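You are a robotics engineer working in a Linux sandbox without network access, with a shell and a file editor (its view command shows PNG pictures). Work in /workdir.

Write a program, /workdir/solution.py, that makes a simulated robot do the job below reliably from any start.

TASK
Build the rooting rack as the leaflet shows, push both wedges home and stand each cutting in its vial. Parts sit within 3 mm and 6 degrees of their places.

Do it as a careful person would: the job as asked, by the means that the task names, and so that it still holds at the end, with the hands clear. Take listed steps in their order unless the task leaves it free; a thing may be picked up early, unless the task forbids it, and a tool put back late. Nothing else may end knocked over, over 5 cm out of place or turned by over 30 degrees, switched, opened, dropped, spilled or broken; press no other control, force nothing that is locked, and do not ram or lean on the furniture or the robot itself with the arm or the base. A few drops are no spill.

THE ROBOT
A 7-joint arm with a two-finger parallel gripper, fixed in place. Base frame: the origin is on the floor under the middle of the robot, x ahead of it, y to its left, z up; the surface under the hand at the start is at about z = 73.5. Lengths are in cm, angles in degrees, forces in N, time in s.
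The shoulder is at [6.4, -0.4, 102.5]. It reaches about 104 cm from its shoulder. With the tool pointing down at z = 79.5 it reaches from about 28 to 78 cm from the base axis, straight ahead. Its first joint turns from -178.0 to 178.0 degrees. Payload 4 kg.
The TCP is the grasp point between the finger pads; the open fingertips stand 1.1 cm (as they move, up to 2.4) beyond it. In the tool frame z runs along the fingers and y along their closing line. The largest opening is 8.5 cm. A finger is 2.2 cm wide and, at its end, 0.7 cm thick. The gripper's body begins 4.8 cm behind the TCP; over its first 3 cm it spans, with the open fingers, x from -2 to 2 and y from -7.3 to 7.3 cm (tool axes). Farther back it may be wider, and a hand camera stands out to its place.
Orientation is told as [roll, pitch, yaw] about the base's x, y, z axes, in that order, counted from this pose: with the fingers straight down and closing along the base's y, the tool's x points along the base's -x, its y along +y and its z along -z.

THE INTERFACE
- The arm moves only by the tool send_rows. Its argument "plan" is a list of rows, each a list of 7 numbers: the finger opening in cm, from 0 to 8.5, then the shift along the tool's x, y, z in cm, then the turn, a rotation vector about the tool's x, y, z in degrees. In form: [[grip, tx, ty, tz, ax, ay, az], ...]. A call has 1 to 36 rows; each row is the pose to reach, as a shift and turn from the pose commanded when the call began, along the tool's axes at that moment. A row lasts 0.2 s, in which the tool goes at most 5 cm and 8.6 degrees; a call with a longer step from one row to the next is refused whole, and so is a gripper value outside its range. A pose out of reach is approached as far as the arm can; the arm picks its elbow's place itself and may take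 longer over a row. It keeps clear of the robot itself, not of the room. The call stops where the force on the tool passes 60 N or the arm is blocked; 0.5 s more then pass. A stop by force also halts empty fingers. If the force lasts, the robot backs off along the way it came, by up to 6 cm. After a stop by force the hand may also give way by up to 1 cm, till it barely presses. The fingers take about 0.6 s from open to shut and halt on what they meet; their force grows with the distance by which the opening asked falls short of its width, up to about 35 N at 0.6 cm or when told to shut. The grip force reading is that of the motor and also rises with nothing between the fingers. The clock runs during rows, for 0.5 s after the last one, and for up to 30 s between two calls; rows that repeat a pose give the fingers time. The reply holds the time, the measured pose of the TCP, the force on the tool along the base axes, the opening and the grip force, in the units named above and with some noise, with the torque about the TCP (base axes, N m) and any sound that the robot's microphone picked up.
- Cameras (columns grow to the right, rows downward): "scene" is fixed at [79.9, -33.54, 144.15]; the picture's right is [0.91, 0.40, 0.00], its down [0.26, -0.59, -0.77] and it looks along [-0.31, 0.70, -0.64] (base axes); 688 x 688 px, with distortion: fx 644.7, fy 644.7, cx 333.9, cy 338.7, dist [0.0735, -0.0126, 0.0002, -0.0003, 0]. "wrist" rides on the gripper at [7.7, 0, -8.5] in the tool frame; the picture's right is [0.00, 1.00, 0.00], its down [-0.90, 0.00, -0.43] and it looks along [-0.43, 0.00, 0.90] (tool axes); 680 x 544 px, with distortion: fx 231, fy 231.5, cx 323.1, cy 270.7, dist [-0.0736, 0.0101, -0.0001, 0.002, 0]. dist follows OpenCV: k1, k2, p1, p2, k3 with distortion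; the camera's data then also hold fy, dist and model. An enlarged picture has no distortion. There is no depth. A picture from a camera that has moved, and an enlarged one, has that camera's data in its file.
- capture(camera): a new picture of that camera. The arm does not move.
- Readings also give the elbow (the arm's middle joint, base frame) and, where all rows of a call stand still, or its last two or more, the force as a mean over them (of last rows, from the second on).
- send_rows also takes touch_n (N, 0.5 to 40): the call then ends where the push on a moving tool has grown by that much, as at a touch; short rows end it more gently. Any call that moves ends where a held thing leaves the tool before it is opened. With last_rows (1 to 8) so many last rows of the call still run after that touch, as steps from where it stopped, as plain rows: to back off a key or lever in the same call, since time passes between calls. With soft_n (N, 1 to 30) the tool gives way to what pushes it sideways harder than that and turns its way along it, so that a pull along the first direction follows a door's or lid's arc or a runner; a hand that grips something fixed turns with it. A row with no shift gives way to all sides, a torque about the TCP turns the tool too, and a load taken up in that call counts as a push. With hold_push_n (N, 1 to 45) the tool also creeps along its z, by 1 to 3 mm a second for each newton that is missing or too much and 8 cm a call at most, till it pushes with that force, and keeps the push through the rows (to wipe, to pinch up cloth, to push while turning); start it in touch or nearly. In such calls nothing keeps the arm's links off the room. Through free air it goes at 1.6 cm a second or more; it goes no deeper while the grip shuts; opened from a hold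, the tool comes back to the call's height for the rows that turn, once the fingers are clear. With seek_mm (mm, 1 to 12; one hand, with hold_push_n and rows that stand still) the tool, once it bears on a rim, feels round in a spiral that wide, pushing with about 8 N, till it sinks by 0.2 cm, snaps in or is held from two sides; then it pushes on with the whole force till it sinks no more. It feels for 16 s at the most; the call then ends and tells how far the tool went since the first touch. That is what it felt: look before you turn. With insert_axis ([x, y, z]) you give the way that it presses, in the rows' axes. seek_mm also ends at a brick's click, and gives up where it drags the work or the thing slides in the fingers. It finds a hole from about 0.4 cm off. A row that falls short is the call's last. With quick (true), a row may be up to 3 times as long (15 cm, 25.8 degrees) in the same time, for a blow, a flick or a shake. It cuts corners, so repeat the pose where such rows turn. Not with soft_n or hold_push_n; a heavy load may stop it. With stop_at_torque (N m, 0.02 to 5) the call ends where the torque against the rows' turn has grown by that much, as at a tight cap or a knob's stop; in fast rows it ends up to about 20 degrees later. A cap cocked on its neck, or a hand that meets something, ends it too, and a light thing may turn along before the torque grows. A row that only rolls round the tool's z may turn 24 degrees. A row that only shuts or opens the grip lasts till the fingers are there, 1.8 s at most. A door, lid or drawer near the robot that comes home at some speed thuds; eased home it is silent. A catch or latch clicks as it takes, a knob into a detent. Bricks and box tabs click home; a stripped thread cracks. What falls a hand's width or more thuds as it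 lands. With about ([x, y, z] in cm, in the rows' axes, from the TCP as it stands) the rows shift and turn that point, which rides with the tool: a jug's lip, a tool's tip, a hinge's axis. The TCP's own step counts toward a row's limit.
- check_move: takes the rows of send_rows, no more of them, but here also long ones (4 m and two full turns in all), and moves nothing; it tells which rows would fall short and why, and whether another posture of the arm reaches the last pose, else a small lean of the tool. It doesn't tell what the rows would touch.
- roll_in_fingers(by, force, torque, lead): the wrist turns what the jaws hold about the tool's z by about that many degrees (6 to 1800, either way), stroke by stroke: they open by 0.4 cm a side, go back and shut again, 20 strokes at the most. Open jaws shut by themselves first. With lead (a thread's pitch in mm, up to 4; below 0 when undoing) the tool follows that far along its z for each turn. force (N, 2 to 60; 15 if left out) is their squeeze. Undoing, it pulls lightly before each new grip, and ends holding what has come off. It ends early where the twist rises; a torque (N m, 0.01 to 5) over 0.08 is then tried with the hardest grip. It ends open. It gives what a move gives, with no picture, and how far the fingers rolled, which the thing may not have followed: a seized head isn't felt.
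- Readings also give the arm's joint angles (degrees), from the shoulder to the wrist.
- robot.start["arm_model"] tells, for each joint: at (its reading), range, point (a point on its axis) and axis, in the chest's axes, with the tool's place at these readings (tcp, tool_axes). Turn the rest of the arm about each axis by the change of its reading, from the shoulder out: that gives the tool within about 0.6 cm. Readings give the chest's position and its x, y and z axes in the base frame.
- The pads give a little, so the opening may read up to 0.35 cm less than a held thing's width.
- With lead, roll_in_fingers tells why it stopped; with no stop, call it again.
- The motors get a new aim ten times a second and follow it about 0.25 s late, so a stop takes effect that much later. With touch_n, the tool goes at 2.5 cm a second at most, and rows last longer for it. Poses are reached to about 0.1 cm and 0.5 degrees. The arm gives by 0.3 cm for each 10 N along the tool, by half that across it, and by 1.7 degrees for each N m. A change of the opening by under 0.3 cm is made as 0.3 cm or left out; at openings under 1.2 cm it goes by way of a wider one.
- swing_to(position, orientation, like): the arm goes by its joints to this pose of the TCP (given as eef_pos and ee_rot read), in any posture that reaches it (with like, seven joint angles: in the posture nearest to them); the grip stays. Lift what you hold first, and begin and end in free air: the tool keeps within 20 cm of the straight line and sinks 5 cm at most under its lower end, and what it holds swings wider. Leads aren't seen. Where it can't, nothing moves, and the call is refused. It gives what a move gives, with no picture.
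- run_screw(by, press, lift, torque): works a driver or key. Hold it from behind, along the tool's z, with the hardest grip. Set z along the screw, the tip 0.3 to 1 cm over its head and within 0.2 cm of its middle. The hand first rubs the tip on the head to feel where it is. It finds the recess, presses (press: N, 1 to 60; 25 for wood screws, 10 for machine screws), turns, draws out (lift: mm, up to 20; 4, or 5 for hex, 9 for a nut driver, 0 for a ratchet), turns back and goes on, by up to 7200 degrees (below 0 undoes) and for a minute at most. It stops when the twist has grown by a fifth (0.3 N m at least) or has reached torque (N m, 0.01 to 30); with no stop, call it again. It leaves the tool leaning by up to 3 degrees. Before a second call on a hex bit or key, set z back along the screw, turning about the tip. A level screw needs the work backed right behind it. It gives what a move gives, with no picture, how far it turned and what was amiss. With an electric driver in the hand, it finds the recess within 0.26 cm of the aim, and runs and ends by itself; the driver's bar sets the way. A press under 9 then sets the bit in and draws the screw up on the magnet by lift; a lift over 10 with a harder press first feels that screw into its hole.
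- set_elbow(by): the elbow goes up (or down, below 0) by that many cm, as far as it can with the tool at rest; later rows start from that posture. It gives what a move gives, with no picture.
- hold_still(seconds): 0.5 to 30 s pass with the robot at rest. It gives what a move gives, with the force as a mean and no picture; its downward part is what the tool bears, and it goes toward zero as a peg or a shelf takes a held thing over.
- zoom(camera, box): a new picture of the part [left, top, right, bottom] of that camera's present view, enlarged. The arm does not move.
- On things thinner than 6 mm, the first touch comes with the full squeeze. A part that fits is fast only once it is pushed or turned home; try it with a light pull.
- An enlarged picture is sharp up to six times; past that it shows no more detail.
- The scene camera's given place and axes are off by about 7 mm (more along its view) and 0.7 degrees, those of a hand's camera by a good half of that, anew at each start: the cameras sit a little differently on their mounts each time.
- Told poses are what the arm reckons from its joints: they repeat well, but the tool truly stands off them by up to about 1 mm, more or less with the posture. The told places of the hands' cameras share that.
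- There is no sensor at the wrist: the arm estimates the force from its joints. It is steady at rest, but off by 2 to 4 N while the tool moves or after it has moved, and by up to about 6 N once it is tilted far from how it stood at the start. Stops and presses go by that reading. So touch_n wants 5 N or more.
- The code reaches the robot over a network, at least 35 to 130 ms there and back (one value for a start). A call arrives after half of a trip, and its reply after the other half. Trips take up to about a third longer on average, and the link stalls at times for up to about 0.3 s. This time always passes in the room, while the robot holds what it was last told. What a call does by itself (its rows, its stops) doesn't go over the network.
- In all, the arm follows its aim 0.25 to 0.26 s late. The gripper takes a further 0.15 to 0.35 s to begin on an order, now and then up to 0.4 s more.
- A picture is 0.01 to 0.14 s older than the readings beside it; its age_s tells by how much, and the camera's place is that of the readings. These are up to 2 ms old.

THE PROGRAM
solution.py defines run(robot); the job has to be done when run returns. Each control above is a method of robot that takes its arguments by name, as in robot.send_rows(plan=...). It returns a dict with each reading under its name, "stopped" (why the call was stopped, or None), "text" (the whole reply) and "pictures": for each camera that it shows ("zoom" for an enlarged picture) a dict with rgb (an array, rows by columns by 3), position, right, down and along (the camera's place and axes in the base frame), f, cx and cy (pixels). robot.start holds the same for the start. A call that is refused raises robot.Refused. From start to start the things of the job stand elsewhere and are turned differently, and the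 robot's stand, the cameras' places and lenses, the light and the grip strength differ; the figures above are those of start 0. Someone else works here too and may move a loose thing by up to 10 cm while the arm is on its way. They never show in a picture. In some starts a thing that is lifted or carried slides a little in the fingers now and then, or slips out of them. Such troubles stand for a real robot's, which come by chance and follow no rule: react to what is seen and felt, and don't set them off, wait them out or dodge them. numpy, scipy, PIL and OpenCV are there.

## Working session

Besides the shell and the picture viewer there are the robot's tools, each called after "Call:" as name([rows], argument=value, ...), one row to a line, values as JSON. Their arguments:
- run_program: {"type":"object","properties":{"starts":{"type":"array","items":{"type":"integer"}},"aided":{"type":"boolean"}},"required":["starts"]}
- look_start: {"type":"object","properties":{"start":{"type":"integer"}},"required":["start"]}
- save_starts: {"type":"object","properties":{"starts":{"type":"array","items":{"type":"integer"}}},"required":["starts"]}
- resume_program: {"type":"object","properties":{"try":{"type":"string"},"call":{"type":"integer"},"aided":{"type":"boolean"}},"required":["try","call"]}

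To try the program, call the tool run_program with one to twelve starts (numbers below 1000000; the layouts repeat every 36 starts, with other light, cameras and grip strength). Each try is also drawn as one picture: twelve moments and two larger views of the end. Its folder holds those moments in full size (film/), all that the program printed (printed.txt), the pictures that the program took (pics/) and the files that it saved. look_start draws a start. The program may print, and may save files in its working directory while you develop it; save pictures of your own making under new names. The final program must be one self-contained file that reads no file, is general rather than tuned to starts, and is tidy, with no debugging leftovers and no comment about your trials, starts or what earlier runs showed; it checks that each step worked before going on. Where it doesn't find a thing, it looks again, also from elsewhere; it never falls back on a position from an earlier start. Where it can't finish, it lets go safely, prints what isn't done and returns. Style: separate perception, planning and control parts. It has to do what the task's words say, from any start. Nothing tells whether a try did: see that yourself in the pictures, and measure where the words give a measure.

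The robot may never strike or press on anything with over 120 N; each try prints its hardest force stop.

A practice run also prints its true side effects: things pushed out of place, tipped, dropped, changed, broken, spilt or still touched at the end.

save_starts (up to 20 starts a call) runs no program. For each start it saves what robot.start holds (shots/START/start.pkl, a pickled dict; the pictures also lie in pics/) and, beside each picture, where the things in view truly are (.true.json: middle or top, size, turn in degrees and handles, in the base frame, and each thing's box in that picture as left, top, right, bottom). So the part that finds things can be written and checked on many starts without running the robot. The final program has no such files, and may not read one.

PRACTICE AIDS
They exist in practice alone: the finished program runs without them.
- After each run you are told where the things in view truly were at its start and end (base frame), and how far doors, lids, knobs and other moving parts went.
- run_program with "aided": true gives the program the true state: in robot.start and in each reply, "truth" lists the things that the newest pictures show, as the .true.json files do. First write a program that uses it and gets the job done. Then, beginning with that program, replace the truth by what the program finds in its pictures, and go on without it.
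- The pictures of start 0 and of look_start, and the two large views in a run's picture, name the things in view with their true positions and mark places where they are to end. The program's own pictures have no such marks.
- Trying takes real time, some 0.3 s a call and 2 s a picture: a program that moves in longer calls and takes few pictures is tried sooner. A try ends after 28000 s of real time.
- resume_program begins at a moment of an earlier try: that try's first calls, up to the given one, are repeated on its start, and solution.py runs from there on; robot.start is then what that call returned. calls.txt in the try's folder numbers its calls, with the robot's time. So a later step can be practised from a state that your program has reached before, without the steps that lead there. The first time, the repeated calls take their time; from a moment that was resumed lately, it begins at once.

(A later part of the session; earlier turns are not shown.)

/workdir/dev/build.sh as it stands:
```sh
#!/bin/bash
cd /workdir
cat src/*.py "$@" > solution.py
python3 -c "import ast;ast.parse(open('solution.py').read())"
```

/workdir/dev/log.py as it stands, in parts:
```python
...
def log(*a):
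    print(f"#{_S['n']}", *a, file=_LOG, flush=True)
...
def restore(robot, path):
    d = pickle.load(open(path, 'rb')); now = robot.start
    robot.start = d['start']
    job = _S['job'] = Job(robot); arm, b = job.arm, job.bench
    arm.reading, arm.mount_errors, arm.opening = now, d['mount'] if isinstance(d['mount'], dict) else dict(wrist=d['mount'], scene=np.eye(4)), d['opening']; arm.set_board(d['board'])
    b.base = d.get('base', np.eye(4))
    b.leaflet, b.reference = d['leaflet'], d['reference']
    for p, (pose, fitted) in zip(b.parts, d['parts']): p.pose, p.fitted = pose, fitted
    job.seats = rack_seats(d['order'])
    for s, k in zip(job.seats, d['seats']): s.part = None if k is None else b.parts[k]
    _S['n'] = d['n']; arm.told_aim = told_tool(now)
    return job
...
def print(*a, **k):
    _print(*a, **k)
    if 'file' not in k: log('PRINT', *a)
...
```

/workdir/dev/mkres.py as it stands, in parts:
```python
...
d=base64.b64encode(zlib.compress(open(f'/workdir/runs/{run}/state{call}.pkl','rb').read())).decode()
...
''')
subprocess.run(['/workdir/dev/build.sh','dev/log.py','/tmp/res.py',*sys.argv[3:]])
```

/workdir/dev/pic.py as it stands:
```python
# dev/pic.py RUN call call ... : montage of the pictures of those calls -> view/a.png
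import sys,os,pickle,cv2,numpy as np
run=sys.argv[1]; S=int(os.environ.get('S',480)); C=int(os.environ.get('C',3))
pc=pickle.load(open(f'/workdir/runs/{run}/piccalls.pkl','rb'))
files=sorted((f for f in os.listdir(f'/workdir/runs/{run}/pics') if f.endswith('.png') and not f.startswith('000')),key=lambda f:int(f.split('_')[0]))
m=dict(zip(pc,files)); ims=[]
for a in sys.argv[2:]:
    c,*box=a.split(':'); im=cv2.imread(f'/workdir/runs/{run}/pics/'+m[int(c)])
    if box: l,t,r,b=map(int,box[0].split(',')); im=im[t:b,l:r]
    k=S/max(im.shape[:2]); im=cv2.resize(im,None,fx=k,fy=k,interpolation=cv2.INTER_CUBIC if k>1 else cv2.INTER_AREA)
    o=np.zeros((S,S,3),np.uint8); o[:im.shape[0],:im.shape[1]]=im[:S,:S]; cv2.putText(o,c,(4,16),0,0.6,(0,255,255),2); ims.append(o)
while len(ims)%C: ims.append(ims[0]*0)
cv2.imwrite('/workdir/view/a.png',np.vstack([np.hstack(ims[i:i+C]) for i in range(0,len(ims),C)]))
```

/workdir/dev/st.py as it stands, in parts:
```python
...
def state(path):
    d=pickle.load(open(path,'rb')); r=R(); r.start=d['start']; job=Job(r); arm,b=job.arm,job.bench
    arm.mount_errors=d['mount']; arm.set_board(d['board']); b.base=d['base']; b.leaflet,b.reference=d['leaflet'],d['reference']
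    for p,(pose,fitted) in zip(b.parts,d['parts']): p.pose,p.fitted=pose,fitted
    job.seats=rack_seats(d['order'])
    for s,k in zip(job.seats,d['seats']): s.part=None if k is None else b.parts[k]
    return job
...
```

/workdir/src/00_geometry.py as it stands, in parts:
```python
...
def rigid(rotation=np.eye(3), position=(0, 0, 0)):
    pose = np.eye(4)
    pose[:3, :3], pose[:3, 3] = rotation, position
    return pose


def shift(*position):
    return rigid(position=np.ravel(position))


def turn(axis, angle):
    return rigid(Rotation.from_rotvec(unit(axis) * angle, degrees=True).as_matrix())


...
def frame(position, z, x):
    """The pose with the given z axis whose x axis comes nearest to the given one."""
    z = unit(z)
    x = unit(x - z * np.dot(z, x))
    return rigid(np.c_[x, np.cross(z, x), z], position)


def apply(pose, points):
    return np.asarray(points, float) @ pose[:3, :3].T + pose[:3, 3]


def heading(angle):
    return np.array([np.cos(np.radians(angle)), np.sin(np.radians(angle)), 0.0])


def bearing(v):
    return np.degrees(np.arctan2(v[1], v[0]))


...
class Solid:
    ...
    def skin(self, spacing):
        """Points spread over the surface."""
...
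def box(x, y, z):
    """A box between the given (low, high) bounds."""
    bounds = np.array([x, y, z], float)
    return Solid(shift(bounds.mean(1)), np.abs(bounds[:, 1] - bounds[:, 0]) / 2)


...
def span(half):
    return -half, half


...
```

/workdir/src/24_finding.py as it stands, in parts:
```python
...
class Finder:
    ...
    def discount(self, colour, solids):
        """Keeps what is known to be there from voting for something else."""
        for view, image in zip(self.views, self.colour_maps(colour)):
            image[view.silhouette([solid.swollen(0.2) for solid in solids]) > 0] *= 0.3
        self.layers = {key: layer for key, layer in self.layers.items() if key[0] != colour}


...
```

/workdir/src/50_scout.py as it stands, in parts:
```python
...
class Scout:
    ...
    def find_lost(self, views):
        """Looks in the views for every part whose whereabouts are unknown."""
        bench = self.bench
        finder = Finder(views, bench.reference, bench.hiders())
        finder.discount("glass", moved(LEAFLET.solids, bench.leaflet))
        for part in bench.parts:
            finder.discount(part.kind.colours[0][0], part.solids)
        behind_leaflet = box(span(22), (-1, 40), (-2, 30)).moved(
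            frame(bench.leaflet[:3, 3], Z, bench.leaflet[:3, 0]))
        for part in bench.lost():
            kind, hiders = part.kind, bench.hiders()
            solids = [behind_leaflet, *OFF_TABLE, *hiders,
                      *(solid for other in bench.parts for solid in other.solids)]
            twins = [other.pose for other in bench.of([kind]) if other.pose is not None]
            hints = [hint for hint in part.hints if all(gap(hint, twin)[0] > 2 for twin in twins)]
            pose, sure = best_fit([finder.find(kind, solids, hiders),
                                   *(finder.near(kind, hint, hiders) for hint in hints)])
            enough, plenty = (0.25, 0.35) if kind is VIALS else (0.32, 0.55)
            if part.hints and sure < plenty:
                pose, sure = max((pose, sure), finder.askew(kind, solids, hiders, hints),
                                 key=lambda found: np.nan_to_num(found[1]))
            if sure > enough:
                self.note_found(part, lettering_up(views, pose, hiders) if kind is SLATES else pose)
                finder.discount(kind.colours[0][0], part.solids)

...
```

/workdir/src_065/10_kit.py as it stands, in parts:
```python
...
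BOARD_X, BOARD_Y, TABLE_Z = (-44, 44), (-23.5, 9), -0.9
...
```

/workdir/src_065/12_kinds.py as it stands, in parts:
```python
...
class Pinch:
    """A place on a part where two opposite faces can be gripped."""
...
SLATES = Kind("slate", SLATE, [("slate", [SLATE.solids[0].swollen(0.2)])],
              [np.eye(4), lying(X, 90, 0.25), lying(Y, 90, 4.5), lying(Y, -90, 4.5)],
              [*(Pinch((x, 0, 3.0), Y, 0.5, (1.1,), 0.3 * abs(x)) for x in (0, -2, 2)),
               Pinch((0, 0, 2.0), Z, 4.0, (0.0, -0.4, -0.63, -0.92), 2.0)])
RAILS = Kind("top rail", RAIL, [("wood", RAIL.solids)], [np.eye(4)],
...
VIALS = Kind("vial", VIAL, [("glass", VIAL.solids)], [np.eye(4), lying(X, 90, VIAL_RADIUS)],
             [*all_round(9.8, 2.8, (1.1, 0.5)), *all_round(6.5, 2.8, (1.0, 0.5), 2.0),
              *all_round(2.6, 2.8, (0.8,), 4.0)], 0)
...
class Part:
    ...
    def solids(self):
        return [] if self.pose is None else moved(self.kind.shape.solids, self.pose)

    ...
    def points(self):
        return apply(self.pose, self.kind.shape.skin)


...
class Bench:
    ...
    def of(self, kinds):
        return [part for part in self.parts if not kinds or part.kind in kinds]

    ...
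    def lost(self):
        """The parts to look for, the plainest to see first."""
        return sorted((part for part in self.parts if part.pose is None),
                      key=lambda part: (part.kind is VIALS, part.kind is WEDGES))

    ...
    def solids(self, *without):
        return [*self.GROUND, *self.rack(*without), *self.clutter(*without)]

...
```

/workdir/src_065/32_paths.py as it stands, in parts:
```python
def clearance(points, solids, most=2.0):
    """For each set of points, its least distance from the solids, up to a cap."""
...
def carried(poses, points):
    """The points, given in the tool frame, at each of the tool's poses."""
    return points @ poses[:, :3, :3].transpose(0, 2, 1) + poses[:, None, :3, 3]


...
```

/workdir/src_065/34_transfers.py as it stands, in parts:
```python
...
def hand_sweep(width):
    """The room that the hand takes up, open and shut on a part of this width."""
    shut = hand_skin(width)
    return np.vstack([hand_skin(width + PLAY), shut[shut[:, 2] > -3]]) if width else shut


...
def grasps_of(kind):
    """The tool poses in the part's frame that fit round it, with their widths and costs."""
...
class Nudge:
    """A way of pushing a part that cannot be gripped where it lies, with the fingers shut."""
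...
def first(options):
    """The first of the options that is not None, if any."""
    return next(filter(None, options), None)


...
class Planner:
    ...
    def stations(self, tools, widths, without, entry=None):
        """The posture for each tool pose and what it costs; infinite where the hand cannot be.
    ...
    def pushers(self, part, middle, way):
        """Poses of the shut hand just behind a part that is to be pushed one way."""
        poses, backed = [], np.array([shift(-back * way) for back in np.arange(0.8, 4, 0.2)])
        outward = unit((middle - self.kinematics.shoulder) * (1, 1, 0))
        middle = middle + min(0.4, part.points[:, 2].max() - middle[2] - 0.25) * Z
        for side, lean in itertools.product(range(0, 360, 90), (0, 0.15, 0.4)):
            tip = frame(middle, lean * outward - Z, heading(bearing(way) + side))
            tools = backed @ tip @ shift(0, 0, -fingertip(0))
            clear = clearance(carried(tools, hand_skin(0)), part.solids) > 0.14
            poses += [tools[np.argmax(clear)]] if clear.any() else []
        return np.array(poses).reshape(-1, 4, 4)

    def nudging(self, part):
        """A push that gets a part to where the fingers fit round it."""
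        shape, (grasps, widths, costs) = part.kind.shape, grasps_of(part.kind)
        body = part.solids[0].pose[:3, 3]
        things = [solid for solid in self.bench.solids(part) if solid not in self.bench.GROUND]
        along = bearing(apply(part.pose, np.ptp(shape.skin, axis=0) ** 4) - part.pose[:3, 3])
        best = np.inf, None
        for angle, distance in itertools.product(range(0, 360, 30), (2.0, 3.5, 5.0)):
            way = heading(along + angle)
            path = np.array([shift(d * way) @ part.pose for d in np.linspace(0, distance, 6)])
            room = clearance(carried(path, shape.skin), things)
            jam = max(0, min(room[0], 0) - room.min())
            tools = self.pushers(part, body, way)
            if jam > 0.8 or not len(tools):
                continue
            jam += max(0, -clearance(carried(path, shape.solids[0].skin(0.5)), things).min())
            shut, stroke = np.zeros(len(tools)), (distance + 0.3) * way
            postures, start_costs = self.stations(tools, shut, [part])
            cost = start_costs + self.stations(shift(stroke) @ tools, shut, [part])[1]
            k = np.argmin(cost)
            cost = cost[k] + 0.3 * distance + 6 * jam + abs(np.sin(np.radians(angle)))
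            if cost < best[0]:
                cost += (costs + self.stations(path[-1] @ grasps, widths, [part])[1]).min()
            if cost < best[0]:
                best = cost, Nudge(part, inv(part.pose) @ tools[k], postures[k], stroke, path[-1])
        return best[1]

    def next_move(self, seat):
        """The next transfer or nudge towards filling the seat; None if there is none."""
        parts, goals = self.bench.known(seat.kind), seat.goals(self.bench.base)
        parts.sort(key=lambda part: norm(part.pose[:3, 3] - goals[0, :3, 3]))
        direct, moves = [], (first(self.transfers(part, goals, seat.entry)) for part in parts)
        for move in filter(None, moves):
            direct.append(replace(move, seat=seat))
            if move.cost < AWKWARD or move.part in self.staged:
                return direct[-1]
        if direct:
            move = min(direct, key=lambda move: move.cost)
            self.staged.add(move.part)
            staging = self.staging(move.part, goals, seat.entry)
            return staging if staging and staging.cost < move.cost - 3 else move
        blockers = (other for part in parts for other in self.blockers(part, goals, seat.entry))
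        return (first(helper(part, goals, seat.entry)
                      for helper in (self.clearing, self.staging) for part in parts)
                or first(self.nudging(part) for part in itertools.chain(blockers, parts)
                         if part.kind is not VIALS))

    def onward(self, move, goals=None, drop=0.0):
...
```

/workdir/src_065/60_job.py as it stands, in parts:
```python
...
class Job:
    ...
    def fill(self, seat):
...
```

```bash
cd /workdir; for r in 1731 1772 1987 1909 2065; do echo == $r; grep -E "askew|PRINT|PLAN|TRUTH" runs/066_start$r/log.txt | cut -c1-190 | awk '{k=$2" "$3" "$4" "$5; c[k]++; if (c[k]<=3) print}' | tail -22; done
```

```text
== 1731
#30 PLAN left cheek ('cheek', array([-22.5 ,   1.5 ,   1.36]), '>', array([-13.8,   0. ,   2. ]), True, np.float64(1.2), 0, 0, np.float64(0.0))
#64 PLAN right cheek ('cheek', array([22.5 ,  1.5 ,  1.36]), '>', array([13.8,  0. ,  2. ]), True, np.float64(1.2), 10, 10, np.float64(0.2))
#99 PLAN slate ('slate', array([-33.5,   2.5,   0.4]), '>', array([ 0. , -3.5,  0.8]), True, np.float64(0.5), 30, 30, np.float64(2.1))
#112 PRINT DROP slate [-8.83  0.85 19.02]
#114 PRINT slate: it slipped out of the fingers
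#136 TRUTH [('slate sign', array([-3.48,  0.83,  4.1 ]), 179, 180)]
#136  askew slate (array([-3.55,  0.83,  1.98]), array([ 0.  , -0.01,  1.  ])) 0.42
#136 PLAN slate None
#136 PRINT slate: no slate is to be had
#158 TRUTH [('slate sign', array([-3.48,  0.83,  4.1 ]), 179, 180)]
#158 PLAN slate None
#158 PRINT slate: no slate is to be had
#179 TRUTH [('slate sign', array([-3.48,  0.83,  4.1 ]), 179, 180)]
#179 PLAN slate None
#179 PRINT slate: no slate is to be had
#598 PRINT Giving up: the slate could not be fitted.
#601 PRINT Not done: slate, top rail, left wedge, right wedge, vial 1, vial 2, vial 3, vial 4, purple cutting, green cutting, red cutting, yellow cutting
#601 PRINT calls 601 real 2382 t 1358.6
== 1772
#120 PLAN right cheek ('cheek', array([22.5 ,  1.5 ,  1.36]), '>', array([13.8,  0. ,  2. ]), True, np.float64(1.2), 0, 0, np.float64(0.1))
#134 PRINT DROP cheek [21.    1.35 21.36]
#136 PRINT right cheek: it slipped out of the fingers
#160 TRUTH [('side cheek', array([20.92,  1.42,  6.25]), 0, 0)]
#160 PLAN right cheek ('cheek', array([21.  ,  1.35,  2.51]), '>', array([13.8,  0. ,  2. ]), True, np.float64(1.2), 0, 0, np.float64(0.1))
#192 PLAN slate ('slate', array([-33.5,   2.5,   0.4]), '>', array([ 0. , -3.5,  0.8]), True, np.float64(0.5), 0, 0, np.float64(1.4))
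#205 PRINT DROP slate [-12.05   1.93  18.76]
#207 PRINT slate: it slipped out of the fingers
#230 TRUTH [('slate sign', array([-2.35,  2.05,  4.05]), -179, 180)]
#230  askew slate (array([-2.26,  2.02,  5.98]), array([-0.01,  0.02, -1.  ])) 0.47
#230 PLAN nudge slate [-2.26  2.02  5.98] [2.6  4.62 0.  ]
#260 TRUTH [('slate sign', array([-2.35,  8.13,  0.25]), -180, 90)]
#260 PLAN slate None
#260 PRINT slate: no slate is to be had
#281 TRUTH [('slate sign', array([-2.35,  8.13,  0.25]), -180, 90)]
#281 PLAN slate None
#281 PRINT slate: no slate is to be had
#301 PLAN slate None
#301 PRINT slate: no slate is to be had
#702 PRINT Giving up: the slate could not be fitted.
#706 PRINT Not done: slate, top rail, left wedge, right wedge, vial 1, vial 2, vial 3, vial 4, purple cutting, green cutting, red cutting, yellow cutting
#706 PRINT calls 706 real 2431 t 1697.3
== 1987
#29 PLAN left cheek ('cheek', array([-22.5 ,   1.5 ,   1.36]), '>', array([-13.8,   0. ,   2. ]), True, np.float64(1.2), 0, 0, np.float64(0.1))
#63 PLAN right cheek ('cheek', array([22.5 ,  1.5 ,  1.36]), '>', array([13.8,  0. ,  2. ]), True, np.float64(1.2), 0, 0, np.float64(0.1))
#98 PLAN slate ('slate', array([-33.5,   2.5,   0.4]), '>', array([ 0. , -3.5,  0.8]), True, np.float64(0.5), 30, 30, np.float64(2.2))
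#112 PRINT DROP slate [ 2.7  -3.47 16.65]
#114 PRINT slate: it slipped out of the fingers
#138 TRUTH [('slate sign', array([ 0.  , -3.48,  3.48]), 0, 8)]
#138 PLAN slate ('slate', array([ 0.33, -3.44,  1.35]), '>', array([ 0. , -3.5,  0.8]), True, np.float64(0.5), 8, 0, np.float64(0.1))
#149 PRINT slate: it slipped out of the fingers
#173 TRUTH [('slate sign', array([ 0.07, -5.39,  1.58]), 0, 131)]
#173  askew slate (array([ 0.08, -3.12,  1.09]), array([-0.  , -0.97, -0.23])) 0.43
#173 PLAN slate None
#173 PRINT slate: no slate is to be had
#195 TRUTH [('slate sign', array([ 0.07, -5.39,  1.58]), 0, 131)]
#195 PLAN slate None
#195 PRINT slate: no slate is to be had
#215 PLAN slate None
#215 PRINT slate: no slate is to be had
#614 PRINT Giving up: the slate could not be fitted.
#617 PRINT Not done: slate, top rail, left wedge, right wedge, vial 1, vial 2, vial 3, vial 4, purple cutting, green cutting, red cutting, yellow cutting
#617 PRINT calls 617 real 2022 t 1393.8
== 1909
#181 PLAN top rail None
#181 PRINT top rail: no top rail is to be had
#206 TRUTH [('top rail', array([ 0.33, -4.39,  6.45]), 13, 22)]
#206 PLAN top rail None
#206 PRINT top rail: no top rail is to be had
#230 TRUTH [('top rail', array([ 0.33, -4.39,  6.45]), 13, 22)]
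#230  askew top rail (array([11.89,  9.25,  1.3 ]), array([ 0.  , -0.84, -0.54])) 0.35
#230 PLAN top rail None
#230 PRINT top rail: no top rail is to be had
#253  askew top rail (array([-7.91, -6.48,  4.14]), array([ 0.27,  0.26, -0.93])) 0.36
#303  askew top rail (array([11.03,  9.16,  1.49]), array([-0.  , -0.86, -0.51])) 0.37
#422  askew top rail (array([13.11,  9.12,  1.61]), array([ 0.  , -0.87, -0.49])) 0.37
#470  askew top rail (array([14.48,  8.91,  1.71]), array([ 0.  , -0.81, -0.58])) 0.35
#495  askew top rail (array([13.  ,  9.  ,  1.84]), array([ 0.  , -0.87, -0.49])) 0.38
#519  askew top rail (array([10.4 ,  8.77,  2.6 ]), array([-0.  , -0.91, -0.41])) 0.29
#543  askew top rail (array([11.7 ,  9.16,  1.46]), array([ 0.  , -0.84, -0.54])) 0.34
#566  askew top rail (array([11.32,  8.85,  1.95]), array([ 0.  , -0.85, -0.53])) 0.35
#615  askew top rail (array([12.3 ,  9.24,  1.36]), array([ 0.  , -0.87, -0.5 ])) 0.39
#663  askew top rail (array([11.33,  8.88,  1.77]), array([ 0.  , -0.82, -0.57])) 0.33
#712 PRINT Giving up: the top rail could not be fitted.
#716 PRINT Not done: top rail, left wedge, right wedge, vial 1, vial 2, vial 3, vial 4, purple cutting, green cutting, red cutting, yellow cutting
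#716 PRINT calls 716 real 2613 t 1692.3
== 2065
#453 PLAN vial 2 ('vial', array([-3.09, -0.28,  0.71]), '>', array([-3.2,  0. ,  0.8]), True, np.float64(2.8), 3, 0, np.float64(0.2))
#457 PRINT vial 2: the vial is not where it was
#480 TRUTH [('rooting vial', array([-1.51,  1.54, 10.48]), 97, 90)]
#480  askew vial (array([-3.16, -3.58,  2.57]), array([ 1.  ,  0.02, -0.09])) 0.25
#480 PLAN vial 2 ('vial', array([-2.9 ,  0.23,  0.48]), '>', array([-3.2,  0. ,  0.8]), True, np.float64(2.8), 3, 0, np.float64(0.5))
#484 PRINT vial 2: the vial is not where it was
#507 TRUTH [('rooting vial', array([-1.51,  1.54, 10.48]), 97, 90)]
#511 PRINT vial 2: the vial is not where it was
#533  askew vial (array([ 3.72,  2.03, 11.82]), array([-0.32,  0.1 , -0.94])) 0.25
#560  askew vial (array([ 5.64, -3.04,  1.88]), array([-1.  , -0.  ,  0.04])) 0.24
#587  askew vial (array([ 23.09, -24.35,   1.44]), array([ 0.98, -0.1 , -0.16])) 0.18
#613  askew vial (array([-18.81, -24.27,   1.29]), array([ 0.96, -0.15, -0.23])) 0.17
#666  askew vial (array([-6.85,  1.  , 10.32]), array([0.99, 0.12, 0.01])) 0.32
#666 PLAN vial 2 None
#666 PRINT vial 2: no vial is to be had
#689 TRUTH [('rooting vial', array([-40.02, -15.96,   5.58]), 102, 0), ('rooting vial', array([-1.51,  1.54, 10.48]), 97, 90), ('rooting vial', array([-41.91,  -5.46,   5.58]), 149, 0)]
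#689 TRUTH [('rooting vial', array([-40.02, -15.96,   5.58]), 102, 0), ('rooting vial', array([-1.51,  1.54, 10.48]), 97, 90), ('rooting vial', array([-41.91,  -5.46,   5.58]), 149, 0)]
#689 TRUTH [('rooting vial', array([-40.02, -15.96,   5.58]), 102, 0), ('rooting vial', array([-1.51,  1.54, 10.48]), 97, 90), ('rooting vial', array([-41.91,  -5.46,   5.58]), 149, 0)]
#689  askew vial (array([-2.21, -4.9 ,  6.57]), array([ 0.95,  0.1 , -0.28])) 0.19
#805 PRINT Giving up: the vial 2 could not be fitted.
#821 PRINT Not done: vial 2, vial 3, vial 4, purple cutting, green cutting, red cutting, yellow cutting
#821 PRINT calls 821 real 2737 t 1598.0
```

```bash
cd /workdir; cat > /tmp/e2.py <<'E'
import sys; sys.path.insert(0,'/workdir/dev'); from ed import *
sub('50_scout.py','''        for part in bench.parts:
            finder.discount(part.kind.colours[0][0], part.solids)
''','''        sought = {colour for part in bench.lost() for colour, _ in part.kind.colours}
        for part in bench.parts:
            if part.kind.colours[0][0] in sought:
                finder.discount(part.kind.colours[0][0], part.solids)
''')
E
python3 /tmp/e2.py; dev/build.sh
cat > dev/t_sl.py <<'E'
from st import *
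cases={'1731':(158,rigid(turn(Y,180)[:3,:3],(-3.5,0.83,6.0))),'1772':(260,shift(-2.35,6.13,0.25)@turn(X,-90)),'1772b':(230,rigid(turn(Y,180)[:3,:3],(-2.3,2.05,6.0))),'1987':(173,frame((0.08,-3.12,1.09+1.0),(0,-0.75,-0.66),X))}
for k,(c,pose) in cases.items():
    fs=sorted(glob.glob(f'runs/066_start{k[:4]}/state*.pkl'),key=lambda f:abs(int(f.split('state')[1][:-4])-c))
    job=state(fs[0]); p=job.bench.of([SLATES])[0]; 
    if k=='1987': pose=frame((0.07,-5.39,1.58),(0,-np.sin(np.radians(131)),np.cos(np.radians(131))),X)@shift(-2*Z)
    p.pose=pose; seat=job.seats[2]; print(k,p.points.min(0),p.points.max(0))
    g,w,cs=grasps_of(SLATES); print(' grasps',np.isfinite(job.planner.stations(pose@g,w,[p])[1]).sum())
    t=time.time(); m=job.planner.next_move(seat); print(' ',round(time.time()-t), m and (type(m).__name__, m.goal[:3,3], m.goal[:3,2], getattr(m,'stroke',None), getattr(m,'cost',None), getattr(m,'seat',None) and 'seat'))
E
OMP_NUM_THREADS=1 dev/py dev/t_sl.py; python3 dev/pic.py 066_start1987 $(grep -E "^#1(5|6|7)[0-9] " runs/066_start1987/log.txt | head -0) 2>/dev/null; grep -n "wrist" runs/066_start1987/calls.txt | head -3; sed -n '/^#138 PLAN/,/^#152/p' runs/066_start1987/log.txt | cut -c1-200
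```

```text
1731 [-8.    0.58  2.  ] [1.   1.08 6.  ]
 grasps 0
  4 None
1772 [-6.85  6.13 -0.  ] [ 2.15 10.13  0.5 ]
 grasps 0
  3 None
1772b [-6.8  1.8  2. ] [2.2 2.3 6. ]
 grasps 0
  4 ('Nudge', array([-4.8 ,  6.38,  6.  ]), array([ 0.,  0., -1.]), array([-2.65,  4.59,  0.  ]), None, None)
1987 [-4.43 -7.06  0.08] [ 4.57 -3.72  3.08]
 grasps 0
  2 None
#138 PLAN slate ('slate', array([ 0.33, -3.44,  1.35]), '>', array([ 0. , -3.5,  0.8]), True, np.float64(0.5), 8, 0, np.float64(0.1))
#139   send_ n2  t217 [-24.19  -6.94  22.99] F [ 1.7  0.8 -0.5] g 1.71 0.0 
#140   swing n0  t219 [-0.24 -3.51 15.1 ] F [ 0.1  0.6 -0.7] g 1.71 0.0 
#142  fit confirm SLATE [141, 142] [-0.01  0.01  0.   -0.    0.   -0.08] s0.74 at [ 0.32 -3.43  1.35]
#142  fit confirm SLATE [141, 142] [-0.01  0.01  0.   -0.    0.   -0.07] s0.74 at [ 0.32 -3.43  1.35]
#142  fit confirm SLATE [141, 142] [-0.01  0.01  0.   -0.    0.   -0.08] s0.74 at [ 0.32 -3.43  1.35]
#142  share bears_out slate 0.65
#142  share review top rail 0.79
#143   send_ n4 {'touch_n': 8.0} t222 [-0.34 -3.45  8.14] F [ 2.6 -0.1  1.1] g 1.71 0.1 
#145  fit confirm SLATE [144, 145] [-0.   -0.04  0.   -0.    0.   -0.01] s0.78 at [ 0.32 -3.48  1.35]
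#145  fit confirm SLATE [144, 145] [-0.   -0.04  0.   -0.    0.   -0.01] s0.78 at [ 0.32 -3.48  1.35]
#145  fit confirm SLATE [144, 145] [-0.   -0.04  0.   -0.    0.   -0.01] s0.78 at [ 0.32 -3.48  1.35]
#145  share bears_out slate 0.56
#146   send_ n2 {'touch_n': 8.0} t224 [-0.36 -3.57  5.65] F [2.  0.7 0.8] g 1.71 0.0 
#147   send_ n2  t225 [-0.37 -3.58  5.65] F [2.1 0.8 0.7] g 0.49 33.4 
#148   send_ n3  t226 [-0.27 -3.52  7.11] F [ 2.1  0.9 -1. ] g 0.49 33.2 
#149   send_ n4  t228 [-0.31 -3.59 16.88] F [ 1.3 -0.1 -0.4] g 0.0 26.3 stopped in row 4: the held thing left the tool; the commanded pose is 
#149 PRINT slate: it slipped out of the fingers
#150   send_ n2  t229 [-0.3  -3.59 16.89] F [ 1.2 -0.1 -0.3] g 1.67 0.0 
#151   send_ n3  t230 [-0.7  -3.65 19.92] F [ 2.3  1.4 -2.7] g 1.67 0.0 
#152   send_ n1  t231 [-0.7  -3.64 19.87] F [ 2.3  1.6 -2.7] g 1.67 0.1 
```

```bash
cd /workdir; cp -r src src_066; cat > /tmp/e3.py <<'E'
import sys; sys.path.insert(0,'/workdir/dev'); from ed import *
sub('12_kinds.py','''               Pinch((0, 0, 2.0), Z, 4.0, (0.0, -0.4, -0.63, -0.92), 2.0)])''','''               *(Pinch((x, 0, 1.0), Y, 0.5, (1.1,), 5.0) for x in (0, -2, 2)),
               Pinch((0, 0, 2.0), Z, 4.0, (0.0, -0.4, -0.63, -0.92), 2.0)])''')
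cut('34_transfers.py','    def nudging(self, part):','    def next_move(self, seat):','''    def pushes(self, part, distances):
        """The ways of pushing a part over the ground, with their costs."""
        shape, body = part.kind.shape, part.solids[0].pose[:3, 3]
        things = [solid for solid in self.bench.solids(part) if solid not in self.bench.GROUND]
        along = bearing(apply(part.pose, np.ptp(shape.skin, axis=0) ** 4) - part.pose[:3, 3])
        for angle, distance in itertools.product(range(0, 360, 30), distances):
            way = heading(along + angle)
            path = np.array([shift(d * way) @ part.pose for d in np.linspace(0, distance, 6)])
            room = clearance(carried(path, shape.skin), things)
            jam = max(0, min(room[0], 0) - room.min())
            tools = self.pushers(part, body, way)
            if jam > 0.8 or not len(tools):
                continue
            jam += max(0, -clearance(carried(path, shape.solids[0].skin(0.5)), things).min())
            shut, stroke = np.zeros(len(tools)), (distance + 0.3) * way
            postures, start_costs = self.stations(tools, shut, [part])
            cost = start_costs + self.stations(shift(stroke) @ tools, shut, [part])[1]
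            k = np.argmin(cost)
            if cost[k] < np.inf:
                yield (cost[k] + 0.3 * distance + 6 * jam + abs(np.sin(np.radians(angle))),
                       Nudge(part, inv(part.pose) @ tools[k], postures[k], stroke, path[-1]))

    def nudging(self, part):
        """A push that gets a part to where the fingers fit round it."""
        (grasps, widths, costs), best = grasps_of(part.kind), (np.inf, None)
        for cost, push in self.pushes(part, (2.0, 3.5, 5.0)):
            if cost < best[0]:
                cost += (costs + self.stations(push.goal @ grasps, widths, [part])[1]).min()
            if cost < best[0]:
                best = cost, push
        return best[1]

    def clearing_out(self, part):
        """A push that at least takes a part farther from the rack, and not off the board."""
        middle, board = part.kind.shape.skin.mean(0), box(BOARD_X, BOARD_Y, span(99))
        best, start = (np.inf, None), apply(part.pose, middle)
        for cost, push in self.pushes(part, (3.5, 10.0)):
            end = apply(push.goal, middle)
            gain = norm(end) - norm(start)
            if gain > 1 and board.distance(end) < max(-2, board.distance(start) + 0.3):
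                best = min(best, (cost - gain, push), key=lambda way: way[0])
        return best[1]

''')
sub('34_transfers.py','''                or first(self.nudging(part) for part in itertools.chain(blockers, parts)
                         if part.kind is not VIALS))''','''                or first(self.nudging(part) for part in itertools.chain(blockers, parts)
                         if part.kind is not VIALS)
                or first(self.clearing_out(part) for part in parts if part.kind is SLATES))''')
E
python3 /tmp/e3.py; dev/build.sh; OMP_NUM_THREADS=1 dev/py dev/t_sl.py
```

```text
1731 [-8.    0.58  2.  ] [1.   1.08 6.  ]
 grasps 25
  12 ('Transfer', array([-29.73, -11.  ,   4.5 ]), array([ 0.87, -0.5 ,  0.  ]), None, np.float64(8.638539162756349), None)
1772 [-6.85  6.13 -0.  ] [ 2.15 10.13  0.5 ]
 grasps 0
  3 None
1772b [-6.8  1.8  2. ] [2.2 2.3 6. ]
 grasps 46
  13 ('Transfer', array([ 26.27, -11.  ,   4.5 ]), array([ 0.87, -0.5 ,  0.  ]), None, np.float64(7.629896703812536), None)
1987 [-4.43 -7.06  0.08] [ 4.57 -3.72  3.08]
 grasps 0
  3 None
```

```bash
cd /workdir; cat >> dev/t_sl.py <<'E'
    if k in('1772','1987'):
        print(job.bench.leaflet[:3,3])
        for c,n in job.planner.pushes(p,(3.5,10.)): print('   ',round(c,1),n.stroke)
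        for way in (X,-X):
            tools=job.planner.pushers(p,p.solids[0].pose[:3,3],way); print(way,len(tools))
            if len(tools): print(job.planner.room(tools,hand_sweep(0),[p]))
E
sed -i "s/^for k,(c,pose) in cases.items():/for k,(c,pose) in list(cases.items())[1::2]:/" dev/t_sl.py; OMP_NUM_THREADS=1 dev/py dev/t_sl.py
```

```text
1772 [-6.85  6.13 -0.  ] [ 2.15 10.13  0.5 ]
 grasps 0
  3 None
[-3.91 14.96 -0.29]
    10.2 [-1.77 -3.36  0.  ]
    10.1 [ 0.15 -3.8   0.  ]
[1. 0. 0.] 0
[-1. -0. -0.] 0
1987 [-4.43 -7.06  0.08] [ 4.57 -3.72  3.08]
 grasps 0
  3 None
[-0.77 12.02 -0.29]
[1. 0. 0.] 0
[-1. -0. -0.] 0
```

```bash
cd /workdir; cat > /tmp/e4.py <<'E'
import sys; sys.path.insert(0,'/workdir/dev'); from ed import *
sub('34_transfers.py','''        poses, backed = [], np.array([shift(-back * way) for back in np.arange(0.8, 4, 0.2)])
''','''        backs = np.arange(0.8, 7 if part.kind is SLATES else 4, 0.2)
        poses, backed = [], np.array([shift(-back * way) for back in backs])
''')
E
python3 /tmp/e4.py; dev/build.sh; OMP_NUM_THREADS=1 dev/py dev/t_sl.py
```

```text
1772 [-6.85  6.13 -0.  ] [ 2.15 10.13  0.5 ]
 grasps 0
  6 ('Nudge', array([-12.34,   5.74,   0.25]), array([0., 1., 0.]), array([-10.29,  -0.4 ,   0.  ]), None, None)
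[-3.91 14.96 -0.29]
    3.9 [3.8  0.15 0.  ]
    11.2 [10.29  0.4   0.  ]
    3.9 [-3.8  -0.15  0.  ]
    5.9 [-10.29  -0.4    0.  ]
    6.5 [-3.21 -2.03  0.  ]
    10.2 [-1.77 -3.36  0.  ]
    10.1 [ 0.15 -3.8   0.  ]
    10.2 [ 2.03 -3.21  0.  ]
    3.7 [ 3.36 -1.77  0.  ]
    11.6 [ 9.11 -4.8   0.  ]
[1. 0. 0.] 12
[0.4  0.15 0.   0.4  0.09 0.   0.4  0.15 0.   0.4  0.09 0.  ]
[-1. -0. -0.] 12
[0.4  0.15 0.   0.4  0.09 0.   0.4  0.15 0.   0.4  0.09 0.  ]
1987 [-4.43 -7.06  0.08] [ 4.57 -3.72  3.08]
 grasps 0
  4 ('Nudge', array([10.07, -4.17,  2.89]), array([ 0.  , -0.75, -0.66]), array([10.3, -0.3,  0. ]), None, None)
[-0.77 12.02 -0.29]
    2.5 [ 3.8  -0.11  0.  ]
    4.3 [10.3 -0.3  0. ]
    1.8 [-3.8   0.11  0.  ]
    4.7 [-10.3   0.3   0. ]
[1. 0. 0.] 12
[ 0.47  0.53  0.82 -0.05  0.35  0.95  0.48  0.53  0.82 -0.05  0.35  0.95]
[-1. -0. -0.] 12
[ 0.48  0.53  0.82 -0.05  0.35  0.95  0.47  0.53  0.82 -0.05  0.35  0.95]
```

```bash
cd /workdir; sed -i 's/np.ptp(shape.skin, axis=0) \*\* 4/np.ptp(shape.skin, axis=0) ** 8/' src/34_transfers.py; cat dev/mkres.py; ls runs/066_start1772/state* runs/066_start1987/state* runs/066_start1731/state* | sort -V | awk -F/ '{a[$2]=a[$2]" "$3} END{for(k in a) print k,substr(a[k],1,150)}'
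```

```text
import sys,base64,zlib,subprocess
run,call=sys.argv[1:3]
d=base64.b64encode(zlib.compress(open(f'/workdir/runs/{run}/state{call}.pkl','rb').read())).decode()
open('/tmp/res.py','w').write(f'''
def main(robot):
    import base64, zlib
    open('from.pkl', 'wb').write(zlib.decompress(base64.b64decode({d!r})))
    resume(robot, 'from.pkl')
''')
subprocess.run(['/workdir/dev/build.sh','dev/log.py','/tmp/res.py',*sys.argv[3:]])
066_start1731  state30.pkl state64.pkl state99.pkl state117.pkl state137.pkl state159.pkl state180.pkl state201.pkl state222.pkl state242.pkl state264.pkl state285.
066_start1772  state29.pkl state63.pkl state75.pkl state120.pkl state139.pkl state192.pkl state210.pkl state241.pkl state261.pkl state282.pkl state302.pkl state323.
066_start1987  state29.pkl state63.pkl state98.pkl state117.pkl state152.pkl state174.pkl state196.pkl state216.pkl state237.pkl state257.pkl state278.pkl state299.
```

```bash
cd /workdir; python3 - <<'E'
import sys; sys.path.insert(0,'/workdir/dev'); from ed import *
sub('dev/log.py','''    for p, (pose, fitted) in zip(b.parts, d['parts']): p.pose, p.fitted = pose, fitted
''','''    for p, (pose, fitted) in zip(b.parts, d['parts']): p.pose, p.fitted, p.hints = pose, fitted, (shift(0, -10, 30),)
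''')
E
cat > /tmp/only3.py <<'E'
Job.complete = lambda self, seats: [self.fill(s) for s in seats[:3]]
E
python3 dev/mkres.py 066_start1772 210 /tmp/only3.py
```

```text
(no output)
```

Call:
resume_program(try="066_start1772", call=210, aided=true)

```text
start 1772: the program ran to its end; ended at 548 s after 92 calls; force stops 0; side effects: none; picture: runs/067_start1772/film.png
truly, at the start (base frame, cm): side cheek middle [34.4, 57.0, 79.6], turned -45.0 degrees; locking wedge middle [19.1, 67.5, 75.4], turned -67.0 degrees; side cheek middle [66.2, 25.2, 79.6], turned -45.0 degrees; locking wedge middle [60.1, 38.9, 75.4], turned 136.0 degrees; top rail middle [36.9, 27.7, 76.1], turned -45.0 degrees; rooting vial middle [38.4, 38.4, 79.9], turned -109.0 degrees; tradescantia cutting middle [72.1, 29.7, 75.7], turned -141.0 degrees; rooting vial middle [23.9, 51.9, 79.9], turned 102.0 degrees; pothos cutting middle [61.0, 23.8, 76.1], turned 27.0 degrees; rooting vial middle [42.1, 30.7, 79.9], turned -12.0 degrees; coleus cutting middle [74.1, 19.6, 75.8], turned -115.0 degrees; rooting vial middle [16.0, 59.8, 79.9], turned 180.0 degrees; philodendron cutting middle [74.1, 8.7, 75.8], turned 119.0 degrees; slate sign middle [27.3, 65.5, 76.8], turned -45.0 degrees; work board middle [44.1, 34.9, 76.6], turned -45.0 degrees; rooting rack base middle [49.3, 40.1, 75.4], turned -45.0 degrees
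truly, at the end (base frame, cm): side cheek middle [39.5, 49.9, 80.2], turned -45.0 degrees; locking wedge middle [19.1, 67.5, 75.4], turned -67.0 degrees; side cheek middle [59.1, 30.3, 80.2], turned -45.0 degrees; locking wedge middle [60.1, 38.9, 75.4], turned 136.0 degrees; top rail middle [36.9, 27.7, 76.1], turned -45.0 degrees; rooting vial middle [38.4, 38.4, 79.9], turned -109.0 degrees; tradescantia cutting middle [72.1, 29.7, 75.7], turned -141.0 degrees; rooting vial middle [23.9, 51.9, 79.9], turned 102.0 degrees; pothos cutting middle [11.7, 55.3, 75.8], turned 102.0 degrees; rooting vial middle [42.1, 30.7, 79.9], turned -12.0 degrees; coleus cutting middle [74.1, 19.6, 75.8], turned -115.0 degrees; rooting vial middle [16.0, 59.8, 79.9], turned 180.0 degrees; philodendron cutting middle [74.1, 8.7, 75.8], turned 119.0 degrees; slate sign middle [46.9, 37.6, 77.2], turned 135.0 degrees; work board middle [44.1, 34.9, 76.6], turned -45.0 degrees; rooting rack base middle [49.3, 40.1, 75.4], turned -45.0 degrees
Not done: top rail, left wedge, right wedge, vial 1, vial 2, vial 3, vial 4, purple cutting, green cutting, red cutting, yellow cutting
calls 302 real 481 t 548.0
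```

```bash
cd /workdir; grep -E "askew|PRINT|PLAN|SEATED" runs/067_start1772/log.txt | cut -c1-190; python3 dev/mkres.py 066_start1987 152 /tmp/only3.py
```

```text
#235  askew slate (array([-2.27,  2.09,  1.92]), array([ 0.  , -0.02,  1.  ])) 0.44
#235 PLAN slate ('slate', array([-2.25,  2.03,  5.92]), '>', array([ 39.  , -14.27,   4.5 ]), False, np.float64(0.5), 50, 40, np.float64(7.3))
#260 PLAN slate ('slate', array([ 39.  , -14.27,   4.5 ]), '>', array([ 0. , -3.5,  0.8]), True, np.float64(0.5), 50, 40, np.float64(3.1))
#297 SEATED slate [0.03 0.14]
#302 PRINT Not done: top rail, left wedge, right wedge, vial 1, vial 2, vial 3, vial 4, purple cutting, green cutting, red cutting, yellow cutting
#302 PRINT calls 302 real 481 t 548.0
```

Call:
resume_program(try="066_start1987", call=152, aided=true)

```text
start 1987: the program ran to its end; ended at 1335 s after 518 calls; force stops 0; side effects: none; picture: runs/068_start1987/film.png
truly, at the start (base frame, cm): side cheek middle [34.4, 57.0, 79.6], turned -45.0 degrees; locking wedge middle [14.0, 62.7, 75.4], turned -37.0 degrees; side cheek middle [66.2, 25.2, 79.6], turned -45.0 degrees; locking wedge middle [48.1, 11.3, 75.4], turned -125.0 degrees; top rail middle [36.9, 27.7, 76.1], turned -45.0 degrees; rooting vial middle [13.1, 45.9, 79.9], turned 113.0 degrees; tradescantia cutting middle [71.4, 18.6, 75.8], turned 54.0 degrees; rooting vial middle [9.7, 56.1, 79.9], turned -104.0 degrees; pothos cutting middle [73.0, 5.4, 75.8], turned -29.0 degrees; rooting vial middle [27.8, 45.0, 79.9], turned -6.0 degrees; coleus cutting middle [59.2, 13.4, 75.8], turned -139.0 degrees; rooting vial middle [31.5, 69.0, 79.9], turned -33.0 degrees; philodendron cutting middle [57.2, 3.8, 75.8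], turned 14.0 degrees; slate sign middle [27.3, 65.5, 76.8], turned -45.0 degrees; work board middle [44.1, 34.9, 76.6], turned -45.0 degrees; rooting rack base middle [49.2, 40.1, 75.4], turned -45.0 degrees
truly, at the end (base frame, cm): side cheek middle [39.5, 49.8, 80.2], turned -45.0 degrees; locking wedge middle [14.0, 62.7, 75.4], turned -37.0 degrees; side cheek middle [59.0, 30.3, 80.2], turned -45.0 degrees; locking wedge middle [48.1, 11.3, 75.4], turned -125.0 degrees; top rail middle [36.9, 27.7, 76.1], turned -45.0 degrees; rooting vial middle [13.1, 45.9, 79.9], turned 113.0 degrees; tradescantia cutting middle [71.4, 18.6, 75.8], turned 54.0 degrees; rooting vial middle [9.7, 56.1, 79.9], turned -104.0 degrees; pothos cutting middle [73.0, 5.4, 75.8], turned -29.0 degrees; rooting vial middle [27.8, 45.0, 79.9], turned -6.0 degrees; coleus cutting middle [59.2, 13.4, 75.8], turned -139.0 degrees; rooting vial middle [31.5, 69.0, 79.9], turned -33.0 degrees; philodendron cutting middle [57.2, 3.8, 75.8], turned 14.0 degrees; slate sign middle [45.5, 36.2, 75.9], turned -45.0 degrees; work board middle [44.1, 34.9, 76.6], turned -45.0 degrees; rooting rack base middle [49.3, 40.1, 75.4], turned -45.0 degrees
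slate: no slate is to be had
slate: no slate is to be had
slate: no slate is to be had
slate: no slate is to be had
slate: no slate is to be had
slate: no slate is to be had
slate: no slate is to be had
slate: no slate is to be had
slate: no slate is to be had
slate: no slate is to be had
slate: no slate is to be had
slate: no slate is to be had
slate: no slate is to be had
slate: no slate is to be had
slate: no slate is to be had
slate: no slate is to be had
slate: no slate is to be had
slate: no slate is to be had
slate: no slate is to be had
slate: no slate is to be had
slate: no slate is to be had
slate: no slate is to be had
slate: no slate is to be had
slate: no slate is to be had
Giving up: the slate could not be fitted.
Not done: slate, top rail, left wedge, right wedge, vial 1, vial 2, vial 3, vial 4, purple cutting, green cutting, red cutting, yellow cutting
calls 670 real 1216 t 1334.8
```

```bash
cd /workdir; grep -E "askew|PLAN|found|fit near" runs/068_start1987/log.txt | cut -c1-190 | head -24; ls runs/068_start1987/pics | head -20
```

```text
#176  found slate (array([ 0.2 , -7.08,  0.25]), array([0., 1., 0.])) 0.55
#176  fit near SLATE [155, 158, 160, 162] [0. 0. 0. 0. 0. 0.] snan at [  0. -10.  30.]
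#176  askew slate (array([ 0.2 , -3.17,  1.8 ]), array([-0.  , -0.95, -0.31])) 0.45
#176 PLAN slate None
#197  found slate (array([ 0.24, -7.06,  0.25]), array([0., 1., 0.])) 0.53
#197  fit near SLATE [180, 182, 184, 186] [-0.05  0.21 -0.04  4.04 -0.08  2.01] s0.84 at [ 0.15 -3.05  0.46]
#197 PLAN slate None
#218  found slate (array([ 0.17, -7.08,  0.25]), array([-0.,  1.,  0.])) 0.54
#218  fit near SLATE [201, 203, 205, 208] [-0.09 -0.06  0.05  0.08  0.17 -1.64] s0.81 at [ 0.07 -3.09  0.4 ]
#218 PLAN slate None
#240  found slate (array([ 0.03, -3.09,  0.25]), array([ 0., -1.,  0.])) 0.53
#240  fit near SLATE [222, 224, 227, 229] [-0.01  0.07 -0.02  0.89 -0.    0.78] s0.85 at [ 0.05 -3.08  0.47]
#240 PLAN slate None
#260  found slate (array([ 0.12, -7.07,  0.25]), array([0., 1., 0.])) 0.55
#260  fit near SLATE [244, 246, 248, 250] [-0.03  0.15 -0.02  0.49 -0.02 -3.66] s0.85 at [ 0.02 -3.07  0.62]
#260 PLAN slate None
#282  found slate (array([ 0.15, -7.08,  0.25]), array([0., 1., 0.])) 0.52
#282  fit near SLATE [264, 266, 269, 271] [ 0.1  -0.14  0.04  0.07  0.    2.87] s0.82 at [ 0.11 -3.1   0.47]
#282 PLAN slate None
#303  found slate (array([ 0.25, -7.06,  0.25]), array([-0.,  1.,  0.])) 0.53
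#303  fit near SLATE [286, 288, 290, 292] [ 0.03  0.1  -0.05  2.35  0.02  0.1 ] s0.85 at [ 0.13 -3.05  0.58]
#303 PLAN slate None
#325  found slate (array([ 0.08, -7.09,  0.25]), array([0., 1., 0.])) 0.56
#325  fit near SLATE [307, 309, 311, 313] [-0.07 -0.05  0.05 -0.64  0.   -0.26] s0.83 at [ 0.07 -3.1   0.52]
181_wrist.json
181_wrist.png
185_wrist.json
185_wrist.png
187_wrist.json
187_wrist.png
189_wrist.json
189_wrist.png
192_wrist.json
192_wrist.png
194_wrist.json
194_wrist.png
196_wrist.json
196_wrist.png
198_wrist.json
198_wrist.png
201_wrist.json
201_wrist.png
203_wrist.json
203_wrist.png
```

```bash
cd /workdir; sed -n 80,172p src/20_fitting.py
```

```text
    probes = apply(pose, pieces[:, ::3])
    seen = view.shows(probes, [*hiders, *moved(shape.opaque, pose)]).all(1)
    ends = view.project(probes)
    return pieces[seen & (norm(ends[:, 0] - ends[:, -1], axis=1) > 1.5)]


REACH = 40      # samples to either side of a model edge
CONTRAST = 7.0  # grey levels of an edge that is just plain to see


def scan_edges(view, curves, x, spread):
    """Looks for the picture's edges across each model piece.

    Gives how each piece moves with the parameters and, for each place across it, where the nearest
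    edge is and how plain; all in samples, whose size in pixels comes last.
    """
    uv = view.pixels(curves(x))
    normal = unit(np.gradient(uv, axis=1)[..., ::-1] * (1, -1))
    rate = np.stack([((view.pixels(curves(x + step)) - uv) * normal).sum(-1).mean(1) / 1e-3
                     for step in 1e-3 * np.eye(len(x))], 1)
    size = np.maximum(0.6, 2.5 * norm(rate * spread, axis=1) / REACH)
    across = size[:, None, None] * np.arange(-REACH, REACH + 1)
    profile = sample(view.rgb, uv[:, :, None] + normal[:, :, None] * across[..., None]).mean(1)
    slope = 3.0 * norm(ndimage.gaussian_filter1d(profile, 1.5, axis=1, order=1), axis=2)
    before, after = np.roll(slope, 1, 1), np.roll(slope, -1, 1)
    peak = ((slope > before) & (slope >= after) & (slope > 0.5 * CONTRAST)
            & (slope > 0.3 * ndimage.maximum_filter1d(slope, 11, axis=1)))
    peak[:, [0, -1]], slope[:, [0, -1]] = True, 0
    place = np.arange(-REACH, REACH + 1) + np.clip(
        0.5 * (before - after) / (before - 2 * slope + after - 1e-9), -0.5, 0.5)
    nearest = tuple(ndimage.distance_transform_edt(~peak, (1e3, 1), False, True))
    plain = slope ** 2 / (slope ** 2 + CONTRAST ** 2)
    return rate / size[:, None], place[nearest], plain[nearest], size


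def align(sightings, spread, guesses=120, rounds=3, trust=3.0):
    """Finds the parameters that lay model edges on the pictures' edges.

    A sighting is a view and a function from the parameters to edge pieces in that camera's axes.
    The parameters are expected within about their spread of zero; the more trust in that, the less
    they follow weak evidence. Gives them, and the share of the pieces that an edge supports.
    """
    spread, random = np.asarray(spread, float), np.random.default_rng(0)
    x, support = np.zeros(len(spread)), 0.0
    for narrow in 0.3 ** np.arange(rounds):
        scans = [scan_edges(view, curves, x, spread * narrow)
                 for view, curves in sightings]
        rate, place, plain, _ = (np.concatenate(column) for column in zip(*scans))
        rows, prior = np.arange(len(rate)), np.diag(trust / spread ** 2)
        moments = (rate[:, :, None] * rate[:, None, :]).reshape(len(rate), -1)
        steps = random.normal(size=(guesses if narrow == 1 else 12, len(x))) * spread * narrow
        steps[0] = 0
        for width in (7, 5, 4, 3, 2, 1.6, 1.6, 1.6):
            offset = steps @ rate.T
            at = np.clip(np.rint(offset).astype(int) + REACH, 0, 2 * REACH)
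            miss = place[rows, at] - offset
            weight = plain[rows, at] * np.exp(-0.5 * (miss / width) ** 2)
            stiffness = (weight @ moments).reshape(-1, len(x), len(x)) + prior
            pull = (weight * miss) @ rate - (x + steps) @ prior
            steps += np.linalg.solve(stiffness, pull[..., None])[..., 0]
        best = np.argmax(weight.sum(1) - 0.5 * (((x + steps) / spread) ** 2).sum(1))
        x, support = x + steps[best], weight[best].mean()
    return x, support


def fit_pose(views, shape, pose, spread, hiders=(), axes=None, **search):
    """Refines a shape's pose; gives it with its support, which is NaN if too little is in view.

    The spread is the expected error along and about the axes of the pose `axes`, which by default
    is the shape's own. A zero holds that freedom still.
    """
    axes, spread = pose if axes is None else axes, np.asarray(spread, float)
    free = np.eye(6)[spread > 0]

    def posed(x):
        return axes @ twist(x @ free) @ inv(axes) @ pose

    def sighting(view, pieces):
        return view, lambda x: apply(inv(view.camera) @ posed(x), pieces)

    shown = [(view, visible_pieces(view, shape, pose, hiders)) for view in views]
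    sightings = [sighting(view, pieces) for view, pieces in shown if len(pieces)]
    if sum(len(pieces) for _, pieces in shown) < 8:
        return pose, np.nan
    x, support = align(sightings, spread[spread > 0], **search)
    return posed(x), support


def best_fit(fits):
    """The first of several (pose, support), unless a later one is clearly better."""
    return max(enumerate(fits), key=lambda fit: np.nan_to_num(fit[1][1]) - 0.06 * bool(fit[0]))[1]
```

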